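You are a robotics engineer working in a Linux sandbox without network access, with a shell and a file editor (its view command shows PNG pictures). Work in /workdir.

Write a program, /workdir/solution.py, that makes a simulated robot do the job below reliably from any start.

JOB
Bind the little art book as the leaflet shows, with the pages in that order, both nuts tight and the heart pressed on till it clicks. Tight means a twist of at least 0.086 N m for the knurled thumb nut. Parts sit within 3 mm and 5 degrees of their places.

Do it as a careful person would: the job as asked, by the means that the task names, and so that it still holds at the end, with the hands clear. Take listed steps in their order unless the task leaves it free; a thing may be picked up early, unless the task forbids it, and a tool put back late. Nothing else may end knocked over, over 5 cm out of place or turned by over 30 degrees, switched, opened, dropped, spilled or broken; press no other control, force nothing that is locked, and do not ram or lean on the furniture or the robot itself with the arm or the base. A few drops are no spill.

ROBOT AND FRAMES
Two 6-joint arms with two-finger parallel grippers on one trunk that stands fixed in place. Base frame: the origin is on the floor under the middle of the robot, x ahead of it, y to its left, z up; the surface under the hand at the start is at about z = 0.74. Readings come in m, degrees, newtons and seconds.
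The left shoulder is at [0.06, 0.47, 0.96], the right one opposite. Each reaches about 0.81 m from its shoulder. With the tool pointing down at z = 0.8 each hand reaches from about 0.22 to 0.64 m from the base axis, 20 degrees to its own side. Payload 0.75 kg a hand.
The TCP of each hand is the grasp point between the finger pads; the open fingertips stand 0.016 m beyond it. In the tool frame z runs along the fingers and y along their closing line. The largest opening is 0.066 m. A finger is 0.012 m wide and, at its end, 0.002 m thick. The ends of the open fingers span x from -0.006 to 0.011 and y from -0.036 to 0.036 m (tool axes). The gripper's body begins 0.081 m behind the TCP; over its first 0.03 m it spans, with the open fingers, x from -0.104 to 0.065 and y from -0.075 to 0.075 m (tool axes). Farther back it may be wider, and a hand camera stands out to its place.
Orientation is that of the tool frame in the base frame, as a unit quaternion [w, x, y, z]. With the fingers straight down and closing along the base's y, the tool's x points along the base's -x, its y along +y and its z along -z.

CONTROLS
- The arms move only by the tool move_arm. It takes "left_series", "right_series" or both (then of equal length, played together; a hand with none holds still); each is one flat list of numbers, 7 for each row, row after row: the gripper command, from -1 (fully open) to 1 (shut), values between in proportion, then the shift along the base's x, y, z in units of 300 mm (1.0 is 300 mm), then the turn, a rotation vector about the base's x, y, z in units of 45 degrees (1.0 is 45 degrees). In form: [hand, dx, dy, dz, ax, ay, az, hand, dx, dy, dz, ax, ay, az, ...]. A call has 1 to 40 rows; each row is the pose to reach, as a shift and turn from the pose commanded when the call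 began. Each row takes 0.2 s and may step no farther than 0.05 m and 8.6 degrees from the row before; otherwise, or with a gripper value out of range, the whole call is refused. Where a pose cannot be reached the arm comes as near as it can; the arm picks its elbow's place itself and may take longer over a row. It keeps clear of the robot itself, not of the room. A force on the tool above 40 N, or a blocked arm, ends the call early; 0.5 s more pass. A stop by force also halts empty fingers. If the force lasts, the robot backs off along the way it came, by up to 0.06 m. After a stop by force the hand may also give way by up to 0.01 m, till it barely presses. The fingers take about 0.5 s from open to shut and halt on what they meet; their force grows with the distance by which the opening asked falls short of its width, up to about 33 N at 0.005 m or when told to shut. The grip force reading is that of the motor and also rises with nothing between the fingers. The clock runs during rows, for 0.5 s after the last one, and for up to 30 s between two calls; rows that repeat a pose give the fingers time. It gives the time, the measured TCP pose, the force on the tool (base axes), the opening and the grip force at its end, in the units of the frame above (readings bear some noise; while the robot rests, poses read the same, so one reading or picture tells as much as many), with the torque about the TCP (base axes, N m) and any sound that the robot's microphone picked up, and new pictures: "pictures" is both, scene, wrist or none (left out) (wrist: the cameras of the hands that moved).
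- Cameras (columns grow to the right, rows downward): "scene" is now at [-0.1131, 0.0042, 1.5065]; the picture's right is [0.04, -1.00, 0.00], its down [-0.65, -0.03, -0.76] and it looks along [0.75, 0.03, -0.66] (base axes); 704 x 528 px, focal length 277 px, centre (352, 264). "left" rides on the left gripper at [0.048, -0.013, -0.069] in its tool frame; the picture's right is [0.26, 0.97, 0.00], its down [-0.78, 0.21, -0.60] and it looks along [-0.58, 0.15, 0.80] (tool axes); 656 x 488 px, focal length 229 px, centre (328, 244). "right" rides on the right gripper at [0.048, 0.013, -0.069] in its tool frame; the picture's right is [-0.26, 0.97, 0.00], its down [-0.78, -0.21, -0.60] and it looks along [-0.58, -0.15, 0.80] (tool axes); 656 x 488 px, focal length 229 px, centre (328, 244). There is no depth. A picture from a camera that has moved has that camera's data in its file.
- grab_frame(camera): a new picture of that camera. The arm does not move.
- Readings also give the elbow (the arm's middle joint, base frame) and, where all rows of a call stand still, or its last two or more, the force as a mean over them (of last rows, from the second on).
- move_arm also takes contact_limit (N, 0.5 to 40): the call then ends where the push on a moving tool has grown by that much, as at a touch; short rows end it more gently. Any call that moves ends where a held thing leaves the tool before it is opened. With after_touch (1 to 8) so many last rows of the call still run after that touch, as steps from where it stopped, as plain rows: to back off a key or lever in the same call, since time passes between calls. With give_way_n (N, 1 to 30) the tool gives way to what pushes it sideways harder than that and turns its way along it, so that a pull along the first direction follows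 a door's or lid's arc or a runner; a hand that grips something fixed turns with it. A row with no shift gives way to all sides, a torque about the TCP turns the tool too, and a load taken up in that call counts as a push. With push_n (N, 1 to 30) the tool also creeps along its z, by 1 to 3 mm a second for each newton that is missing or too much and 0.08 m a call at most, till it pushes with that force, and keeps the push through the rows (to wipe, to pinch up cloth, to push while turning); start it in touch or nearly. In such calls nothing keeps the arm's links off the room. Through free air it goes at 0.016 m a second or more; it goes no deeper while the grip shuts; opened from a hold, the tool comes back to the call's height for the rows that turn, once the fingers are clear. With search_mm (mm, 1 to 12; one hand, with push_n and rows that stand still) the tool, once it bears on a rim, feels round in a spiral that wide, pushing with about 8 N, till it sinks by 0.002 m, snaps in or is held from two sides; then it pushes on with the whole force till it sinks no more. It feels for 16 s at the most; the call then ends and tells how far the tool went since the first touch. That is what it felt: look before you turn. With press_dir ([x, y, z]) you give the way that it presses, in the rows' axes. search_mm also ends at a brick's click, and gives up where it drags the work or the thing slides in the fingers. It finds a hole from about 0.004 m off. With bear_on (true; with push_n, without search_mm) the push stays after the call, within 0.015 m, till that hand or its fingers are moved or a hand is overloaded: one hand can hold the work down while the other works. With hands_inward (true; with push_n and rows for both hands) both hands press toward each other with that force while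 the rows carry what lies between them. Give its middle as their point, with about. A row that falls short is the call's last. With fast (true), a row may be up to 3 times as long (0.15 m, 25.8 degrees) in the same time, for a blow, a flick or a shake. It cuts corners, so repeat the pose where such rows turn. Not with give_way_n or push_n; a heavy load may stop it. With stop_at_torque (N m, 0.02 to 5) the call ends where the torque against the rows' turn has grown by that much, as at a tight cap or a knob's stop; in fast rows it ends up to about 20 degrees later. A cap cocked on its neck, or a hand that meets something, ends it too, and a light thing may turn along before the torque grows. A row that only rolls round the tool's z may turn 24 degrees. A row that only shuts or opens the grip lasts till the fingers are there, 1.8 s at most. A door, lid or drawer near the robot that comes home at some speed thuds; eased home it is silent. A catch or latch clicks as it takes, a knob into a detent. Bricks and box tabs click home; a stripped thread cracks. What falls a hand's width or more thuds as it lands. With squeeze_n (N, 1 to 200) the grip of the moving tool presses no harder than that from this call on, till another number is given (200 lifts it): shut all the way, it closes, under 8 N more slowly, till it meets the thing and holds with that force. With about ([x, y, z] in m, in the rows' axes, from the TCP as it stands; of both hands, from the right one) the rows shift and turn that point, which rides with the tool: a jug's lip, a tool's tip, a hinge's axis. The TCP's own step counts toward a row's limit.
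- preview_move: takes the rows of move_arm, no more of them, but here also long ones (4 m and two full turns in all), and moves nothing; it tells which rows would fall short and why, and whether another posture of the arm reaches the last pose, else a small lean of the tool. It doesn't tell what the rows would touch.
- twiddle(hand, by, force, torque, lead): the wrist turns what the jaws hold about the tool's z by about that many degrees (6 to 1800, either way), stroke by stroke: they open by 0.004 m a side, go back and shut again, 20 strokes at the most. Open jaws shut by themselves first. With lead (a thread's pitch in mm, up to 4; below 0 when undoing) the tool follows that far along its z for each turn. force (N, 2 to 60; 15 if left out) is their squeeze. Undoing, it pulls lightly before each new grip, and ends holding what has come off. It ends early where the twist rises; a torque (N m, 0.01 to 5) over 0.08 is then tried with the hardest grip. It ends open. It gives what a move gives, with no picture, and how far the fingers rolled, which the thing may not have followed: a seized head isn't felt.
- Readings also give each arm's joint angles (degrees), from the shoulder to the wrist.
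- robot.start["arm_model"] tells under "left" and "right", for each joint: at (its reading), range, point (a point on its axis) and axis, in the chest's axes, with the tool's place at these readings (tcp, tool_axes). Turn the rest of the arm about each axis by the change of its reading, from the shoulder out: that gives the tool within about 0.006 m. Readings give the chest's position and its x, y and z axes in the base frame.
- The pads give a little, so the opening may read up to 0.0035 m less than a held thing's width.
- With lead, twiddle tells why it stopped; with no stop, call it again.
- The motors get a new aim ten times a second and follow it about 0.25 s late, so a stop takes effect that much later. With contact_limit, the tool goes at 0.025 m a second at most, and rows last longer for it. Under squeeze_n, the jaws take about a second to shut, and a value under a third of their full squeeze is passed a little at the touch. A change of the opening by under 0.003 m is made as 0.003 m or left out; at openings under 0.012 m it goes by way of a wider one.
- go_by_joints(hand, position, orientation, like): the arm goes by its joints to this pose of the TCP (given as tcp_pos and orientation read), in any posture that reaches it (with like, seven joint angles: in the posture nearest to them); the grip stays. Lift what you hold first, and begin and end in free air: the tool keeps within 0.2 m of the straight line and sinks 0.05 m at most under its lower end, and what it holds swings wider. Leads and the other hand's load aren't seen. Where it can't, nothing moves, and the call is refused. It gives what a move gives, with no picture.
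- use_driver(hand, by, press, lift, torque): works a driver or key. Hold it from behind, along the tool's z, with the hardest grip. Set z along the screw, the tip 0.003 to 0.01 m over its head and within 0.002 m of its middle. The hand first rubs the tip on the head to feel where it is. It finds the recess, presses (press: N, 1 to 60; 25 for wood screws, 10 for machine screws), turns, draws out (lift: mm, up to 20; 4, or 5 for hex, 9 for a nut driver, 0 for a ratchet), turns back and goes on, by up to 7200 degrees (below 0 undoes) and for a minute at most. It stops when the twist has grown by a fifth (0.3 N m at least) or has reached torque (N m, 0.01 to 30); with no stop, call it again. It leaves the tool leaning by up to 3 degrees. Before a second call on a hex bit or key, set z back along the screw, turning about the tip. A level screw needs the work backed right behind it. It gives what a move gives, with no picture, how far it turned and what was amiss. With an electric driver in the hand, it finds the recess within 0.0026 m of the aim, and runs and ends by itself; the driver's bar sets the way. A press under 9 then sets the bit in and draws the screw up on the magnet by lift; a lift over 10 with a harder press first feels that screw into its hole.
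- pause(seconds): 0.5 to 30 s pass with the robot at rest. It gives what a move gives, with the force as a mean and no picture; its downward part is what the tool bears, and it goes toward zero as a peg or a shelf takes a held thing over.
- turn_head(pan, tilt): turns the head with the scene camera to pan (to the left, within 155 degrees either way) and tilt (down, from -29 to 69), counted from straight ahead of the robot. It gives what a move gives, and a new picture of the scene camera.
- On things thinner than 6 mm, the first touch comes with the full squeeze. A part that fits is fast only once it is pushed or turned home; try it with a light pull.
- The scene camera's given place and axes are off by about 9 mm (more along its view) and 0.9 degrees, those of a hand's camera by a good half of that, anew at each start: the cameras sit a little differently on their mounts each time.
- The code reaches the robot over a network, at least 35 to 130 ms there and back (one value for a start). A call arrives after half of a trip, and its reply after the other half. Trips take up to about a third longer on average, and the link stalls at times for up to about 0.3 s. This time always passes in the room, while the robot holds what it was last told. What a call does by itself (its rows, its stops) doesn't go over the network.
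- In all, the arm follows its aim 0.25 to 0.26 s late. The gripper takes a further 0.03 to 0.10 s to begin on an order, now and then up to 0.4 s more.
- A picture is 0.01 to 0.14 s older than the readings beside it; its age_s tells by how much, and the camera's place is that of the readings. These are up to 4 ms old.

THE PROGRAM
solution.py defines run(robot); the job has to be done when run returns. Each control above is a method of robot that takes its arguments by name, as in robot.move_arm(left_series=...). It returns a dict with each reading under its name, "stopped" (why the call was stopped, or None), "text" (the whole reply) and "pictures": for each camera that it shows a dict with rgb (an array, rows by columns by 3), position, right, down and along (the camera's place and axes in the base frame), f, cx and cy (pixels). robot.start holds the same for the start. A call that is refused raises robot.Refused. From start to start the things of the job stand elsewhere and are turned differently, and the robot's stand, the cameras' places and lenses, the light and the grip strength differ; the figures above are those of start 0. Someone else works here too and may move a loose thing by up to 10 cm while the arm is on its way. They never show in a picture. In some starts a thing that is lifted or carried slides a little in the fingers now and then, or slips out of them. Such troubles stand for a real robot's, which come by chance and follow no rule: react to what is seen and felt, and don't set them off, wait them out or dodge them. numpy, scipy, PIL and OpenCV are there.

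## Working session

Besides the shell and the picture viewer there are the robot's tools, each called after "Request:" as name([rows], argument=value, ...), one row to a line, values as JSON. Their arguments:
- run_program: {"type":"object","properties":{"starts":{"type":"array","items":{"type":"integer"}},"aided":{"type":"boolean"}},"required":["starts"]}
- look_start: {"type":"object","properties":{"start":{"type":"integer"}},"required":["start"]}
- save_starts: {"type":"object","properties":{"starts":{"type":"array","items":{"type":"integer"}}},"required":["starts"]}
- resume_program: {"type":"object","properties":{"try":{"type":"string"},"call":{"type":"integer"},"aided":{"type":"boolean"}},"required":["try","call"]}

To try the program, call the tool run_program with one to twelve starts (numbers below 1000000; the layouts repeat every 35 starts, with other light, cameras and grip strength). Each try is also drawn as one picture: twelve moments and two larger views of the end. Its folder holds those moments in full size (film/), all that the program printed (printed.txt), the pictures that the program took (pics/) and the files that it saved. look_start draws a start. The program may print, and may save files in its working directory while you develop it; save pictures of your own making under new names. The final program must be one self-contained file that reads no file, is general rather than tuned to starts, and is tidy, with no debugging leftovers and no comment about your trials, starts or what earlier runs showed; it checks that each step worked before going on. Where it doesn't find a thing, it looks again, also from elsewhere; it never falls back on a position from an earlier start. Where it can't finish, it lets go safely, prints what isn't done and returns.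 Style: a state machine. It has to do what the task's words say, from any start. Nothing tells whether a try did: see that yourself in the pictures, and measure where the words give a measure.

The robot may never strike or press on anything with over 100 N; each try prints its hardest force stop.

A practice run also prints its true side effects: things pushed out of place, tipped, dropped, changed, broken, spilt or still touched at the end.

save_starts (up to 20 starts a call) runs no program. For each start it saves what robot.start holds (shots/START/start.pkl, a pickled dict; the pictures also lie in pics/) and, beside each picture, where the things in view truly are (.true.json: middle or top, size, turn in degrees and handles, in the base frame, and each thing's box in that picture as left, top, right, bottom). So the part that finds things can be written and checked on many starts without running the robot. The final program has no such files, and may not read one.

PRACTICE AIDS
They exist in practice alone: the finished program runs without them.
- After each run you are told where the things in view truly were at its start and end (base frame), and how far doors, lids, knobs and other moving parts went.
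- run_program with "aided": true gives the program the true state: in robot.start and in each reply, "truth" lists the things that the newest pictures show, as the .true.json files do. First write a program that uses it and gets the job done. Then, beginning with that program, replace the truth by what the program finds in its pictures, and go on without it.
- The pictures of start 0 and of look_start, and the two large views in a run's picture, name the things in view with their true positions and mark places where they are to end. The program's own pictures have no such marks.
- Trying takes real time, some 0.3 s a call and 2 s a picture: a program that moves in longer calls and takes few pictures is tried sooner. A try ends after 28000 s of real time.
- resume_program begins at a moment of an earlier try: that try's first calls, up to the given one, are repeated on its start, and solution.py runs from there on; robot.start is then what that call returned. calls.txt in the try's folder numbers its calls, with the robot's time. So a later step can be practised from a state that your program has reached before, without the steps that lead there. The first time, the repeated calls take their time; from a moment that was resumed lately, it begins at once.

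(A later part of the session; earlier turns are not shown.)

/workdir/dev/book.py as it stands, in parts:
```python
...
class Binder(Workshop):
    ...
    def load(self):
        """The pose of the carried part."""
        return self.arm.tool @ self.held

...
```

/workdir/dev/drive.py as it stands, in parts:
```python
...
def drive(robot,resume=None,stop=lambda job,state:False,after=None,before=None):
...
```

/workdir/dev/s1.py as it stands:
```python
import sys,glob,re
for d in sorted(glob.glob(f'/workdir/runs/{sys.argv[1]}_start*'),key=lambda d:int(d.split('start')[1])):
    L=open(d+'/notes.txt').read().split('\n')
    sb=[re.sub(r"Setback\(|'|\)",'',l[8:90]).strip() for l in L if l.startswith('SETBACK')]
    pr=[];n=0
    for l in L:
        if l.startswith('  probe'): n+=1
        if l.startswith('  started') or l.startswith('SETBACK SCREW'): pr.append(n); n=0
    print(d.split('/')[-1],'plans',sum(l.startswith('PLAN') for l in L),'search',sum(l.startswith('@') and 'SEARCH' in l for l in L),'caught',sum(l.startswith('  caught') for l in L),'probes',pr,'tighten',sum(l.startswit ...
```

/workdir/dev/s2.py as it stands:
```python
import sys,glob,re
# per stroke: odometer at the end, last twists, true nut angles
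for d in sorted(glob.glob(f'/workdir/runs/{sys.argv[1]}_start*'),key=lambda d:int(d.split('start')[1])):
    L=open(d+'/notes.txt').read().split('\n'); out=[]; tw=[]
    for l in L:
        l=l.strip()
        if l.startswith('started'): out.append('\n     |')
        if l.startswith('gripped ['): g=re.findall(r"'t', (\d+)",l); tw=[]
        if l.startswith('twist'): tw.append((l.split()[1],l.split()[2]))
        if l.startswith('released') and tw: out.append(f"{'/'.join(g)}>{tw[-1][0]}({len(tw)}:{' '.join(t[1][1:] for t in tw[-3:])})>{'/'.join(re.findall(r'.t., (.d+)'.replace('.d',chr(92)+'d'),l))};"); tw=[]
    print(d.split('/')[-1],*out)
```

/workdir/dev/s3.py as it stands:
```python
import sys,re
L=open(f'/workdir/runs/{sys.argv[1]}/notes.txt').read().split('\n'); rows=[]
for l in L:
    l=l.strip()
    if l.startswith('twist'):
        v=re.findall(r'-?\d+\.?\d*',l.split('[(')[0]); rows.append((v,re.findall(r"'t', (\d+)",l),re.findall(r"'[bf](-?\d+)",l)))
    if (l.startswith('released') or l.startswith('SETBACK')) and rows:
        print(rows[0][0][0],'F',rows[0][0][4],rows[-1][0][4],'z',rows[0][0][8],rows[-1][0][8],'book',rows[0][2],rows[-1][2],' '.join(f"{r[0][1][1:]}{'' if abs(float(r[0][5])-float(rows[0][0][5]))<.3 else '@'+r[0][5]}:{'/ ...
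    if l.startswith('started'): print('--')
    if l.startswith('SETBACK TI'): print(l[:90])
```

```bash
cd /workdir; cat > solution.py <<'EOF'
import sys; sys.path.insert(0,'/workdir/dev')
from drive import *
def run(robot): drive(robot)
EOF
mkdir -p old/src_048; cp src/*.py old/src_048/
```

```text
(no output)
```

Request:
run_program(starts=[35,47,40,38,41,43,50,42,44,46,51,54], aided=true)

```text
start 35: the program ran to its end; ended at 2973 s after 1981 calls; force stops 0; side effects: none; picture: runs/048_start35/film.png
truly, at the start (base frame, m): back cover middle [0.631, 0.186, 0.777], turned -95.0 degrees; painted page middle [0.528, 0.272, 0.756], turned -87.0 degrees; spacer strip middle [0.401, -0.226, 0.755], turned -89.0 degrees; painted page middle [0.424, 0.415, 0.756], turned -91.0 degrees; spacer strip middle [0.447, -0.225, 0.755], turned -89.0 degrees; painted page middle [0.536, -0.078, 0.756], turned -87.0 degrees; spacer strip middle [0.493, -0.224, 0.755], turned -89.0 degrees; painted page middle [0.624, 0.42, 0.756], turned -91.0 degrees; spacer strip middle [0.539, -0.223, 0.755], turned -89.0 degrees; painted page middle [0.436, -0.08, 0.756], turned -87.0 degrees; spacer strip middle [0.585, -0.221, 0.755], turned -89.0 degrees; painted page middle [0.428, 0.27, 0.756], turned -91.0 degrees; spacer strip middle [0.631, -0.22, 0.755], turned -89.0 degrees; painted page middle [0.524, 0.417, 0.756], turned -87.0 degrees; spacer strip middle [0.677, -0.219, 0.755], turned -89.0 degrees; front cover middle [0.636, -0.075, 0.757], turned -89.0 degrees
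truly, at the end (base frame, m): front cover middle [0.45, 0.142, 0.801], turned -113.0 degrees; knurled thumb nut middle [0.481, 0.167, 0.806], turned -119.0 degrees; knurled thumb nut middle [0.453, 0.101, 0.806], turned -108.0 degrees; resin heart middle [0.443, 0.145, 0.806], turned -113.0 degrees
The book is bound.

start 47: the program ran to its end; ended at 3070 s after 1885 calls; force stops 0; side effects: none; picture: runs/048_start47/film.png
truly, at the start (base frame, m): back cover middle [0.517, 0.032, 0.777], turned 78.0 degrees; painted page middle [0.42, 0.164, 0.756], turned -86.0 degrees; spacer strip middle [0.298, -0.335, 0.755], turned -88.0 degrees; painted page middle [0.316, 0.305, 0.756], turned -90.0 degrees; spacer strip middle [0.344, -0.334, 0.755], turned -88.0 degrees; painted page middle [0.431, -0.186, 0.756], turned -86.0 degrees; spacer strip middle [0.39, -0.333, 0.755], turned -88.0 degrees; painted page middle [0.516, 0.312, 0.756], turned -90.0 degrees; spacer strip middle [0.436, -0.331, 0.755], turned -88.0 degrees; painted page middle [0.331, -0.189, 0.756], turned -86.0 degrees; spacer strip middle [0.482, -0.33, 0.755], turned -88.0 degrees; painted page middle [0.32, 0.161, 0.756], turned -90.0 degrees; spacer strip middle [0.528, -0.328, 0.755], turned -88.0 degrees; painted page middle [0.416, 0.309, 0.756], turned -86.0 degrees; spacer strip middle [0.574, -0.327, 0.755], turned -88.0 degrees; front cover middle [0.531, -0.183, 0.757], turned -88.0 degrees
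truly, at the end (base frame, m): 
The book is bound.

start 40: the program ran to its end; ended at 3046 s after 2257 calls; force stops 0; side effects: none; picture: runs/048_start40/film.png
truly, at the start (base frame, m): back cover middle [0.539, 0.111, 0.777], turned 144.0 degrees; painted page middle [0.43, 0.296, 0.756], turned -90.0 degrees; spacer strip middle [0.276, -0.195, 0.755], turned -92.0 degrees; painted page middle [0.335, 0.444, 0.756], turned -94.0 degrees; spacer strip middle [0.322, -0.196, 0.755], turned -92.0 degrees; painted page middle [0.419, -0.054, 0.756], turned -90.0 degrees; spacer strip middle [0.368, -0.198, 0.755], turned -92.0 degrees; painted page middle [0.535, 0.437, 0.756], turned -94.0 degrees; spacer strip middle [0.414, -0.199, 0.755], turned -92.0 degrees; painted page middle [0.319, -0.051, 0.756], turned -90.0 degrees; spacer strip middle [0.46, -0.201, 0.755], turned -92.0 degrees; painted page middle [0.33, 0.299, 0.756], turned -94.0 degrees; spacer strip middle [0.506, -0.202, 0.755], turned -92.0 degrees; painted page middle [0.435, 0.441, 0.756], turned -90.0 degrees; spacer strip middle [0.552, -0.204, 0.755], turned -92.0 degrees; front cover middle [0.519, -0.057, 0.757], turned -92.0 degrees
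truly, at the end (base frame, m): spacer strip middle [0.252, 0.112, 0.768], turned -146.0 degrees; painted page middle [0.242, 0.129, 0.765], turned -146.0 degrees; painted page middle [0.241, 0.129, 0.772], turned -146.0 degrees; painted page middle [0.238, 0.129, 0.791], turned -146.0 degrees; front cover middle [0.237, 0.129, 0.798], turned -147.0 degrees; knurled thumb nut middle [0.276, 0.132, 0.809], turned 69.0 degrees; knurled thumb nut middle [0.216, 0.093, 0.8], turned 100.0 degrees; resin heart middle [0.231, 0.136, 0.802], turned -148.0 degrees
The book is bound.

start 38: the program ran to its end; ended at 2730 s after 1788 calls; force stops 0; side effects: none; picture: runs/048_start38/film.png
truly, at the start (base frame, m): back cover middle [0.418, 0.041, 0.777], turned -106.0 degrees; painted page middle [0.434, 0.214, 0.756], turned -87.0 degrees; spacer strip middle [0.304, -0.283, 0.755], turned -89.0 degrees; painted page middle [0.331, 0.357, 0.756], turned -91.0 degrees; spacer strip middle [0.35, -0.283, 0.755], turned -89.0 degrees; painted page middle [0.44, -0.136, 0.756], turned -87.0 degrees; spacer strip middle [0.396, -0.282, 0.755], turned -89.0 degrees; painted page middle [0.531, 0.361, 0.756], turned -91.0 degrees; spacer strip middle [0.442, -0.281, 0.755], turned -89.0 degrees; painted page middle [0.34, -0.138, 0.756], turned -87.0 degrees; spacer strip middle [0.488, -0.28, 0.755], turned -89.0 degrees; painted page middle [0.334, 0.212, 0.756], turned -91.0 degrees; spacer strip middle [0.534, -0.279, 0.755], turned -89.0 degrees; painted page middle [0.431, 0.359, 0.756], turned -87.0 degrees; spacer strip middle [0.58, -0.279, 0.755], turned -89.0 degrees; front cover middle [0.54, -0.134, 0.757], turned -89.0 degrees
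truly, at the end (base frame, m): front cover middle [0.315, 0.06, 0.801], turned -120.0 degrees; knurled thumb nut middle [0.349, 0.081, 0.806], turned 13.0 degrees; knurled thumb nut middle [0.313, 0.018, 0.806], turned 1.0 degrees; resin heart middle [0.308, 0.064, 0.806], turned -120.0 degrees
The book is bound.

start 41: the program ran to its end; ended at 1479 s after 1051 calls; force stops 0; side effects: none; picture: runs/048_start41/film.png
truly, at the start (base frame, m): back cover middle [0.457, 0.141, 0.777], turned -101.0 degrees; painted page middle [0.464, 0.282, 0.756], turned -86.0 degrees; spacer strip middle [0.342, -0.217, 0.755], turned -88.0 degrees; painted page middle [0.36, 0.424, 0.756], turned -90.0 degrees; spacer strip middle [0.388, -0.216, 0.755], turned -88.0 degrees; painted page middle [0.475, -0.068, 0.756], turned -86.0 degrees; spacer strip middle [0.434, -0.214, 0.755], turned -88.0 degrees; painted page middle [0.56, 0.43, 0.756], turned -90.0 degrees; spacer strip middle [0.48, -0.213, 0.755], turned -88.0 degrees; painted page middle [0.375, -0.071, 0.756], turned -86.0 degrees; spacer strip middle [0.526, -0.212, 0.755], turned -88.0 degrees; painted page middle [0.364, 0.279, 0.756], turned -90.0 degrees; spacer strip middle [0.572, -0.21, 0.755], turned -88.0 degrees; painted page middle [0.46, 0.427, 0.756], turned -86.0 degrees; spacer strip middle [0.618, -0.209, 0.755], turned -88.0 degrees; front cover middle [0.575, -0.065, 0.757], turned -88.0 degrees
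truly, at the end (base frame, m): back cover middle [0.35, 0.047, 0.777], turned -84.0 degrees; painted page middle [0.349, 0.047, 0.755], turned -83.0 degrees; spacer strip middle [0.37, 0.049, 0.769], turned -84.0 degrees; painted page middle [0.349, 0.048, 0.762], turned -84.0 degrees; spacer strip middle [0.388, -0.216, 0.755], turned -88.0 degrees; painted page middle [0.349, 0.048, 0.768], turned -84.0 degrees; spacer strip middle [0.434, -0.214, 0.755], turned -88.0 degrees; painted page middle [0.349, 0.048, 0.774], turned -84.0 degrees; spacer strip middle [0.369, 0.05, 0.763], turned -84.0 degrees; painted page middle [0.377, -0.075, 0.756], turned -88.0 degrees; spacer strip middle [0.369, 0.049, 0.756], turned -83.0 degrees; painted page middle [0.364, 0.279, 0.756], turned -90.0 degrees; spacer strip middle [0.369, 0.05, 0.776], turned -84.0 degrees; painted page middle [0.46, 0.427, 0.756], turned -86.0 degrees; spacer strip middle [0.618, -0.209, 0.755], turned -88.0 degrees; front cover middle [0.575, -0.065, 0.757], turned -88.0 degrees
Not done: yellow page, green page, red page, spacer, spacer, spacer, front cover, nut, nut, heart.

start 43: the program ran to its end; ended at 577 s after 309 calls; force stops 0; side effects: none; picture: runs/048_start43/film.png
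truly, at the start (base frame, m): back cover middle [0.555, 0.109, 0.777], turned 158.0 degrees; painted page middle [0.466, 0.333, 0.756], turned -88.0 degrees; spacer strip middle [0.325, -0.161, 0.755], turned -90.0 degrees; painted page middle [0.367, 0.479, 0.756], turned -92.0 degrees; spacer strip middle [0.371, -0.162, 0.755], turned -90.0 degrees; painted page middle [0.464, -0.017, 0.756], turned -88.0 degrees; spacer strip middle [0.417, -0.162, 0.755], turned -90.0 degrees; painted page middle [0.567, 0.477, 0.756], turned -92.0 degrees; spacer strip middle [0.463, -0.162, 0.755], turned -90.0 degrees; painted page middle [0.364, -0.016, 0.756], turned -88.0 degrees; spacer strip middle [0.509, -0.163, 0.755], turned -90.0 degrees; painted page middle [0.366, 0.334, 0.756], turned -92.0 degrees; spacer strip middle [0.555, -0.163, 0.755], turned -90.0 degrees; painted page middle [0.467, 0.478, 0.756], turned -88.0 degrees; spacer strip middle [0.601, -0.163, 0.755], turned -90.0 degrees; front cover middle [0.564, -0.018, 0.757], turned -90.0 degrees
truly, at the end (base frame, m): back cover middle [0.333, 0.109, 0.777], turned -90.0 degrees; painted page middle [0.31, 0.109, 0.754], turned -90.0 degrees; spacer strip middle [0.325, -0.161, 0.755], turned -90.0 degrees; painted page middle [0.367, 0.479, 0.756], turned -92.0 degrees; spacer strip middle [0.371, -0.162, 0.755], turned -90.0 degrees; painted page middle [0.464, -0.017, 0.756], turned -88.0 degrees; spacer strip middle [0.417, -0.162, 0.755], turned -90.0 degrees; painted page middle [0.567, 0.477, 0.756], turned -92.0 degrees; spacer strip middle [0.463, -0.162, 0.755], turned -90.0 degrees; painted page middle [0.364, -0.016, 0.756], turned -88.0 degrees; spacer strip middle [0.509, -0.163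, 0.755], turned -90.0 degrees; painted page middle [0.366, 0.334, 0.756], turned -92.0 degrees; spacer strip middle [0.555, -0.163, 0.755], turned -90.0 degrees; painted page middle [0.467, 0.478, 0.756], turned -88.0 degrees; spacer strip middle [0.601, -0.163, 0.755], turned -90.0 degrees; front cover middle [0.564, -0.018, 0.757], turned -90.0 degrees
The back cover cannot be found. Not done: blue page, purple page, pink page, orange page, yellow page, green page, red page, spacer, spacer, spacer, spacer, spacer, spacer, spacer, front cover, nut, nut, heart.

start 50: the program ran to its end; ended at 2840 s after 1949 calls; force stops 0; side effects: none; picture: runs/048_start50/film.png
truly, at the start (base frame, m): back cover middle [0.522, 0.206, 0.777], turned 175.0 degrees; painted page middle [0.395, 0.326, 0.756], turned -91.0 degrees; spacer strip middle [0.232, -0.161, 0.755], turned -93.0 degrees; painted page middle [0.302, 0.476, 0.756], turned -95.0 degrees; spacer strip middle [0.277, -0.163, 0.755], turned -93.0 degrees; painted page middle [0.377, -0.023, 0.756], turned -91.0 degrees; spacer strip middle [0.323, -0.166, 0.755], turned -93.0 degrees; painted page middle [0.502, 0.466, 0.756], turned -95.0 degrees; spacer strip middle [0.369, -0.168, 0.755], turned -93.0 degrees; painted page middle [0.277, -0.018, 0.756], turned -91.0 degrees; spacer strip middle [0.415, -0.171, 0.755], turned -93.0 degrees; painted page middle [0.295, 0.331, 0.756], turned -95.0 degrees; spacer strip middle [0.461, -0.173, 0.755], turned -93.0 degrees; painted page middle [0.402, 0.471, 0.756], turned -91.0 degrees; spacer strip middle [0.507, -0.175, 0.755], turned -93.0 degrees; front cover middle [0.477, -0.028, 0.757], turned -93.0 degrees
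truly, at the end (base frame, m): spacer strip middle [0.254, 0.091, 0.756], turned -119.0 degrees; front cover middle [0.237, 0.101, 0.801], turned -119.0 degrees; knurled thumb nut middle [0.236, 0.059, 0.806], turned 96.0 degrees; knurled thumb nut middle [0.271, 0.122, 0.806], turned -172.0 degrees; resin heart middle [0.23, 0.104, 0.806], turned -119.0 degrees
The book is bound.

start 42: the program ran to its end; ended at 2676 s after 1821 calls; force stops 0; side effects: none; picture: runs/048_start42/film.png
truly, at the start (base frame, m): back cover middle [0.375, 0.269, 0.777], turned -82.0 degrees; painted page middle [0.388, 0.425, 0.756], turned -90.0 degrees; spacer strip middle [0.237, -0.066, 0.755], turned -92.0 degrees; painted page middle [0.292, 0.572, 0.756], turned -94.0 degrees; spacer strip middle [0.283, -0.068, 0.755], turned -92.0 degrees; painted page middle [0.379, 0.075, 0.756], turned -90.0 degrees; spacer strip middle [0.329, -0.069, 0.755], turned -92.0 degrees; painted page middle [0.492, 0.567, 0.756], turned -94.0 degrees; spacer strip middle [0.375, -0.07, 0.755], turned -92.0 degrees; painted page middle [0.279, 0.078, 0.756], turned -90.0 degrees; spacer strip middle [0.421, -0.071, 0.755], turned -92.0 degrees; painted page middle [0.288, 0.428, 0.756], turned -94.0 degrees; spacer strip middle [0.467, -0.072, 0.755], turned -92.0 degrees; painted page middle [0.392, 0.57, 0.756], turned -90.0 degrees; spacer strip middle [0.513, -0.074, 0.755], turned -92.0 degrees; front cover middle [0.479, 0.072, 0.757], turned -92.0 degrees
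truly, at the end (base frame, m): front cover middle [0.367, 0.289, 0.801], turned -90.0 degrees; knurled thumb nut middle [0.387, 0.253, 0.807], turned -81.0 degrees; knurled thumb nut middle [0.386, 0.325, 0.805], turned -98.0 degrees; resin heart middle [0.359, 0.289, 0.806], turned -90.0 degrees; binding board middle [0.383, 0.25, 0.746], turned -92.0 degrees
The book is bound.

start 44: the program ran to its end; ended at 2644 s after 1889 calls; force stops 0; side effects: none; picture: runs/048_start44/film.png
truly, at the start (base frame, m): back cover middle [0.443, 0.082, 0.777], turned -146.0 degrees; painted page middle [0.434, 0.213, 0.756], turned -90.0 degrees; spacer strip middle [0.278, -0.276, 0.755], turned -92.0 degrees; painted page middle [0.339, 0.362, 0.756], turned -94.0 degrees; spacer strip middle [0.324, -0.278, 0.755], turned -92.0 degrees; painted page middle [0.421, -0.136, 0.756], turned -90.0 degrees; spacer strip middle [0.37, -0.28, 0.755], turned -92.0 degrees; painted page middle [0.539, 0.355, 0.756], turned -94.0 degrees; spacer strip middle [0.415, -0.281, 0.755], turned -92.0 degrees; painted page middle [0.321, -0.133, 0.756], turned -90.0 degrees; spacer strip middle [0.461, -0.283, 0.755], turned -92.0 degrees; painted page middle [0.334, 0.217, 0.756], turned -94.0 degrees; spacer strip middle [0.507, -0.285, 0.755], turned -92.0 degrees; painted page middle [0.439, 0.358, 0.756], turned -90.0 degrees; spacer strip middle [0.553, -0.286, 0.755], turned -92.0 degrees; front cover middle [0.521, -0.14, 0.757], turned -92.0 degrees
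truly, at the end (base frame, m): 
The front cover cannot be found. Not done: heart.

start 46: the program ran to its end; ended at 3145 s after 2319 calls; force stops 0; side effects: none; picture: runs/048_start46/film.png
truly, at the start (base frame, m): back cover middle [0.533, 0.157, 0.777], turned 13.0 degrees; painted page middle [0.386, 0.229, 0.756], turned -89.0 degrees; spacer strip middle [0.241, -0.264, 0.755], turned -91.0 degrees; painted page middle [0.288, 0.376, 0.756], turned -93.0 degrees; spacer strip middle [0.287, -0.264, 0.755], turned -91.0 degrees; painted page middle [0.381, -0.121, 0.756], turned -89.0 degrees; spacer strip middle [0.333, -0.265, 0.755], turned -91.0 degrees; painted page middle [0.488, 0.373, 0.756], turned -93.0 degrees; spacer strip middle [0.379, -0.266, 0.755], turned -91.0 degrees; painted page middle [0.281, -0.119, 0.756], turned -89.0 degrees; spacer strip middle [0.425, -0.266, 0.755], turned -91.0 degrees; painted page middle [0.286, 0.231, 0.756], turned -93.0 degrees; spacer strip middle [0.471, -0.267, 0.755], turned -91.0 degrees; painted page middle [0.388, 0.374, 0.756], turned -89.0 degrees; spacer strip middle [0.517, -0.267, 0.755], turned -91.0 degrees; front cover middle [0.481, -0.122, 0.757], turned -91.0 degrees
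truly, at the end (base frame, m): front cover middle [0.23, 0.102, 0.801], turned -123.0 degrees; knurled thumb nut middle [0.226, 0.061, 0.807], turned -13.0 degrees; knurled thumb nut middle [0.265, 0.122, 0.806], turned 162.0 degrees; resin heart middle [0.223, 0.107, 0.806], turned -122.0 degrees
The book is bound.

start 51: the program ran to its end; ended at 2782 s after 1921 calls; force stops 0; side effects: none; picture: runs/048_start51/film.png
truly, at the start (base frame, m): back cover middle [0.526, 0.179, 0.777], turned -143.0 degrees; painted page middle [0.387, 0.369, 0.756], turned -84.0 degrees; spacer strip middle [0.279, -0.134, 0.755], turned -86.0 degrees; painted page middle [0.278, 0.507, 0.756], turned -88.0 degrees; spacer strip middle [0.325, -0.131, 0.755], turned -86.0 degrees; painted page middle [0.408, 0.019, 0.756], turned -84.0 degrees; spacer strip middle [0.371, -0.128, 0.755], turned -86.0 degrees; painted page middle [0.478, 0.519, 0.756], turned -88.0 degrees; spacer strip middle [0.417, -0.125, 0.755], turned -86.0 degrees; painted page middle [0.308, 0.013, 0.756], turned -84.0 degrees; spacer strip middle [0.463, -0.123, 0.755], turned -86.0 degrees; painted page middle [0.287, 0.362, 0.756], turned -88.0 degrees; spacer strip middle [0.509, -0.12, 0.755], turned -86.0 degrees; painted page middle [0.378, 0.513, 0.756], turned -84.0 degrees; spacer strip middle [0.555, -0.117, 0.755], turned -86.0 degrees; front cover middle [0.508, 0.025, 0.757], turned -86.0 degrees
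truly, at the end (base frame, m): front cover middle [0.252, 0.159, 0.801], turned -133.0 degrees; knurled thumb nut middle [0.291, 0.172, 0.806], turned -164.0 degrees; knurled thumb nut middle [0.243, 0.118, 0.806], turned 122.0 degrees; resin heart middle [0.246, 0.164, 0.806], turned -132.0 degrees; binding board middle [0.397, 0.194, 0.746], turned -87.0 degrees
The book is bound.

start 54: the program ran to its end; ended at 2461 s after 1758 calls; force stops 0; side effects: none; picture: runs/048_start54/film.png
truly, at the start (base frame, m): back cover middle [0.503, 0.22, 0.777], turned -78.0 degrees; painted page middle [0.446, 0.385, 0.756], turned -89.0 degrees; spacer strip middle [0.301, -0.108, 0.755], turned -91.0 degrees; painted page middle [0.348, 0.531, 0.756], turned -93.0 degrees; spacer strip middle [0.347, -0.109, 0.755], turned -91.0 degrees; painted page middle [0.441, 0.035, 0.756], turned -89.0 degrees; spacer strip middle [0.393, -0.11, 0.755], turned -91.0 degrees; painted page middle [0.548, 0.528, 0.756], turned -93.0 degrees; spacer strip middle [0.439, -0.11, 0.755], turned -91.0 degrees; painted page middle [0.341, 0.036, 0.756], turned -89.0 degrees; spacer strip middle [0.485, -0.111, 0.755], turned -91.0 degrees; painted page middle [0.346, 0.386, 0.756], turned -93.0 degrees; spacer strip middle [0.531, -0.112, 0.755], turned -91.0 degrees; painted page middle [0.448, 0.53, 0.756], turned -89.0 degrees; spacer strip middle [0.577, -0.112, 0.755], turned -91.0 degrees; front cover middle [0.541, 0.033, 0.757], turned -91.0 degrees
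truly, at the end (base frame, m): front cover middle [0.382, 0.259, 0.801], turned -111.0 degrees; knurled thumb nut middle [0.413, 0.285, 0.806], turned -122.0 degrees; knurled thumb nut middle [0.388, 0.217, 0.806], turned -72.0 degrees; resin heart middle [0.375, 0.262, 0.806], turned -110.0 degrees; binding board middle [0.443, 0.21, 0.746], turned -91.0 degrees
The book is bound.
```

```bash
cd /workdir; python3 dev/s1.py 048 | cut -c1-600; python3 dev/s2.py 048 | sed -e 's/([0-9]*:[^)]*)//g' | cut -c1-700
```

```text
048_start35 plans 33 search 1 caught 9 probes [3, 3] tighten 21 snd ['snap'] ['DRAG the fingers have not closed on the front cover']
048_start38 plans 21 search 0 caught 7 probes [8, 2] tighten 23 snd ['snap'] []
048_start40 plans 21 search 0 caught 8 probes [2, 2] tighten 38 snd ['snap'] []
048_start41 plans 20 search 10 caught 10 probes [] tighten 0 snd [] ['SET_DOWN a move was cut short: stopped in row 6 (left hand: the held thi', 'PICK the fingers do not get round the nut', 'THREAD the yellow page does not show in the hand', 'THREAD the yellow page does not show in the hand', 'THREAD the yellow page does not show in the hand', 'THREAD the yellow page does not show in the hand', 'THREAD the yellow page does not show in the hand', 'THREAD the yellow page does not show in the hand', 'THREAD the yellow page does not show in the hand', 'THREAD the yellow page does not show in the h
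048_start42 plans 24 search 0 caught 12 probes [2, 3] tighten 27 snd ['snap'] []
048_start43 plans 3 search 2 caught 0 probes [] tighten 0 snd [] ['THREAD a move was cut short: stopped in row 1 (left hand: the held thing']
048_start44 plans 24 search 3 caught 13 probes [2, 2] tighten 23 snd ['snap'] ['PICK the fingers do not get round the nut', 'CHECK the book is not where it was']
048_start46 plans 24 search 0 caught 7 probes [2, 2] tighten 39 snd ['snap'] []
048_start47 plans 24 search 2 caught 4 probes [2, 2] tighten 27 snd ['snap'] []
048_start50 plans 24 search 0 caught 22 probes [2, 3] tighten 26 snd ['snap'] []
048_start51 plans 23 search 3 caught 3 probes [2, 2] tighten 29 snd ['snap'] []
048_start54 plans 25 search 2 caught 8 probes [2, 3] tighten 23 snd ['snap'] ['THREAD a move was cut short: stopped in row 12 (left hand: the held thin']
048_start35 
     | 80>2537>6; 5>2561>5; 
     | 2/189>2283>3/356; 2/355>2307>3/355; 2/355>2585>6/355; 6/355>2331>6/355; 6/355>2609>7/355; 7/355>2355>6/355; 6/355>2633>7/356;
048_start38 
     | 321>2527>227; 227>2551>228; 
     | 224/70>2235>226/226; 225/226>2259>225/241; 224/240>2289>225/241; 224/240>2313>224/240; 224/240>2575>227/240; 227/239>2337>227/240; 226/239>2599>226/239; 227>2361>227; 226>2623>226;
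048_start40 
     | 308>2536>256; 257>2851>145; 144>2875>145; 
     | 138/271>2259>135/118; 133/118>2283>131/119; 131/119>2899>146/119; 138/119>2944>146/119; 144/118>2968>146/119; 138/118>2307>135/119; 135/119>2992>145/119; 139/119>3037>146/119; 145/119>3061>146/119; 142/119>2331>141/120; 141/119>3085>146/119; 135/119>3109>146/119; 140/118>3154>146/118; 140/118>3178>146/117; 140/117>3202>145/117; 137/117>3226>146/118; 142/117>3256>146/117; 142/117>3280>146/117; 137/117>3304>146/117; 142/117>3334>146/116; 139/118>3358>145/118; 130/118>3382>145/116; 129/115>3406>145/114;
048_start41
048_start42 
     | 136>2541>85; 84>2856>10; 3>2880>9; 
     | 149/355>2249>352/354; 351/353>2273>352/353; 351/353>2904>351/10; 351/4>2934>350/8; 349/6>2958>350/11; 350/5>2297>352/4; 351/355>2982>351/10; 352/1>3012>350/10; 350/8>3036>350/11; 350/7>2321>351/6; 351/6>3060>351/10; 350/6>3084>351/10;
048_start43
048_start44 
     | 147>2487>42; 40>2511>63; 63>2541>63; 62>2565>64; 
     | 61/243>2326>61/91; 60/90>2350>59/91; 60/91>2589>64/91; 63/91>2374>63/91; 63/91>2613>63/90; 63/90>2398>63/90; 63/91>2637>63/90;
048_start46 
     | 56>2418>249; 249>2442>267; 266>2667>76; 75>2691>76; 76>2721>76; 74>2745>75; 
     | 133/70>2201>252/69; 251/68>2225>252/68; 252/68>2769>251/75; 250/73>2814>250/74; 250/73>2838>250/75; 249/74>2868>249/75; 249/75>2892>249/76; 248/75>2922>247/75; 247/74>2946>246/75; 246/75>2249>252/74; 251/73>2279>251/73; 251/72>2303>252/74; 251/73>2970>251/74; 250/73>3000>252/76; 252/76>3024>252/76; 252/75>3054>252/76; 252/75>3078>251/75; 251/75>2327>252/75; 252/74>3102>252/76; 251/75>2351>252/75; 251/74>3126>251/75;
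048_start47 
     | 158>2341>282; 282>2365>303; 303>2440>10; 9>2464>31; 31>2524>67; 67>2548>68; 
     | 205/67>2215>345/65; 344/64>2239>7/64; 6/62>2269>13/63; 12/62>2293>13/62; 12/61>2572>11/66; 10/66>2317>13/66; 12/66>2596>12/67; 11/66>2341>12/66; 12/66>2620>12/67;
048_start50 
     | 128>2538>54; 53>2583>40; 37>2607>53; 53>2637>48; 46>2661>53; 53>2691>50; 49>2715>53; 
     | 252/46>2347>146/47; 146/47>2371>146/46; 145/46>2739>146/53; 145/53>2395>146/52; 146/53>2763>145/53; 146/53>2419>146/52; 145/52>2787>146/53;
048_start51 
     | 96>2418>282; 281>2442>291; 291>2592>33; 32>2616>32; 32>2646>33; 32>2670>33; 
     | 29/246>2280>28/106; 28/105>2304>28/108; 27/108>2334>28/108; 27/107>2358>28/106; 28/106>2694>33/105; 32/104>2724>33/104; 33/104>2748>32/103; 32/103>2382>31/108; 31/107>2772>33/107; 33/106>2406>31/108; 31/107>2796>33/107;
048_start54 
     | 82>2526>12; 11>2550>11; 
     | 1/66>2314>0/322; 0/322>2338>359/322; 359/321>2574>12/322; 12/322>2604>11/322; 11/321>2628>11/321; 11/321>2362>10/321; 10/321>2652>11/321; 11/321>2386>11/322; 10/322>2676>11/321;
```

```bash
cd /workdir; python3 dev/s3.py 048_start40 | sed -e 's/@[0-9.]*//g' | cut -c1-190 | sed -n '4,16p;24,30p'; cat > dev/s5.py <<'EOF'
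import sys,pickle,numpy as np
L=pickle.load(open(f'/workdir/runs/{sys.argv[1]}/rec.pkl','rb')); side=sys.argv[4] if len(sys.argv)>4 else 'left'
for i in range(int(sys.argv[2]),int(sys.argv[3])):
    n,kw,r=L[i]; t=r.get('truth',[]); b=[x for x in t if 'back' in x['name']] or [x for x in t if 'front' in x['name']]
    print(i,n[:5],r.get('t'),'op',round(r[side+'_grip_width']*1000,1),'z',round(r[side+'_tcp_pos'][2]*1000,1),'J6',r[side+'_joint angles'][6],'Fz',r[side+'_force'][2],[round((b[0]['yaw']-x['yaw'])%360) for x in t if b and 'nut' in x['name']],[x['name'][0]+str(x['yaw']) for x in b]) if side+'_grip_width' in r else None
EOF
grep "^@.*TIGHTEN" runs/048_start42/notes.txt | tail -8 | tr '\n' ' '
```

```text
2854 F 21.6 18.4 z 815.06 814.51 book ['-96'] ['-99'] 0.0:146 .16:146 .22:147 .29:146 .34:146 .37:147 .39:147 .4:146
--
2049 F 16.8 19.4 z 817.87 815.87 book ['-112'] ['-113'] .12:138/284 0.0:137/294 .07:135/309 0.01:135/324 .04:136/338 .07:136/353 .05:136/8 .04:136/22 .03:135/36 .08:135/50 .11:135/64 .09:135
2262 F 20.4 24.7 z 815.94 815.1 book ['-113'] ['-115'] .23:133/120 .25:132/119 .29:132/119 .28:132/119 .26:133/119 .27:133/120 .31:133/120 .33:132/119
2878 F 20.6 20.4 z 814.97 814.74 book ['-115'] ['-116'] .09:133/119 .08:136/119 .07:139/119 .04:142/119 .04:145/119 .36:146/119 .4:147/120 .42:146/119
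2914 F 15.3 19.4 z 815.23 815.08 book ['-115'] ['-116'] .08:140/119 .26:146/119 .26:146/119
2947 F 20.6 18.5 z 814.92 814.58 book ['-116'] ['-118'] .2:146/118 .24:146/118 .26:146/118 .24:146/119 .35:146/118 .36:146/119 .39:146/118 .38:146/119
2286 F 21.9 26. z 815.8 815.17 book ['-118'] ['-120'] .21:138/120 .28:138/120 .34:137/119 .32:137/119 .3:137/119 .31:138/120 .34:138/120 .37:137/119
2971 F 19.1 18.6 z 815.02 814.79 book ['-120'] ['-122'] .01:136/119 .07:139/119 .07:142/119 .07:145/119 .24:146/119 .28:147/119 .4:146/119 .39:146/119
3007 F 15.9 18.8 z 815.16 815. book ['-121'] ['-122'] .03:140/119 .19:147/119 .23:146/119
3040 F 19.8 18.9 z 814.76 814.62 book ['-121'] ['-125'] .2:146/119 .26:146/119 .16:147/120 .27:146/119 .37:146/119 .39:146/119 .38:146/119 .39:146/119
2310 F 20.5 21.6 z 815.89 815.2 book ['-125'] ['-126'] .29:142/119 .32:142/119 .34:143/120 .28:143/120 .27:143/120 .27:142/119 .29:142/119 .31:143/120
3064 F 19. 19.9 z 814.85 814.62 book ['-126'] ['-131'] .03:142/119 .01:145/119 .21:146/119 .29:147/119 .36:146/119 .39:146/119 .41:147/120 .37:146/119
3283 F 18.3 18.4 z 816.38 815.05 book ['-142'] ['-143'] .09:137/116 .09:138/116 .07:141/116 .07:144/117 .18:146/117 .37:146/117 .41:146/116 .38:146/117
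3319 F 14.6 15.1 z 816.61 815.32 book ['-144'] ['-145'] .24:141/116 .24:146/116
3337 F 23.2 19.1 z 815.06 815.21 book ['-142'] ['-145'] .2:141/118 .2:144/118 .32:146/118 .4:146/118 .43:146/118 .45:146/118 .43:146/118 .38:147/118
3361 F 20.9 20.4 z 815.17 815.08 book ['-144'] ['-150'] .22:132/117 .32:135/117 .33:137/117 .38:140/117 .38:143/117 .34:145/117 .51:146/117 .48:146/117
3385 F 18.9 20. z 815.28 815.14 book ['-147'] ['-151'] .17:130/114 .23:132/114 .31:135/114 .23:138/115 .28:140/114 .27:143/114 .33:146/115 .48:146/114
@ 1499 TIGHTEN 2437 @ 1534 TIGHTEN 2498 @ 1570 TIGHTEN 2566 @ 1605 TIGHTEN 2631 @ 1635 TIGHTEN 2691 @ 1670 TIGHTEN 2759 @ 1706 TIGHTEN 2832 @ 1741 TIGHTEN 2896 
```

```bash
cd /workdir; wc -l src/*.py; ls dev
```

```text
   431 src/a_core.py
   146 src/b_parts.py
   344 src/c_vision.py
    45 src/d_room.py
   317 src/e_work.py
   262 src/f_plan.py
   705 src/g_job.py
  2250 total
__pycache__
a_.py
band.py
book.py
book_036.py
book_038.py
book_040.py
build.py
cal1.py
cal2.py
cal3.py
cal4.py
cols.py
cols2.py
drive.py
ed.py
events.py
fing.pkl
fing.py
fing2.py
fing3.py
fitm.py
fitm2.py
h1.py
h2.py
h3.py
h4.py
harness.py
jlog.py
k1.py
kin.py
lib0.py
m1.py
m10.py
m11.py
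m2.py
m3.py
m4.py
m5.py
m6.py
m7.py
m8.py
m9.py
meas1.py
mont.py
n1.py
n2.py
n3.py
n4.py
n5.py
n6.py
n7.py
ortho0.py
p1.py
p2.py
p3.py
p4.py
q1.py
q10.py
q2.py
q3.py
q4.py
q5.py
q6.py
q7.py
q8.py
q9.py
reach.py
s1.py
s10.py
s11.py
s12.py
s13.py
s14.py
s2.py
s3.py
s4.py
s5.py
s6.py
s7.py
s8.py
s9.py
show.sh
stand.py
t1.py
t2.py
trk.py
trk2.py
u1.py
u2.py
u3.py
u4.py
u5.py
u6.py
u7.py
v1.py
vis0.py
w1.py
w2.py
```

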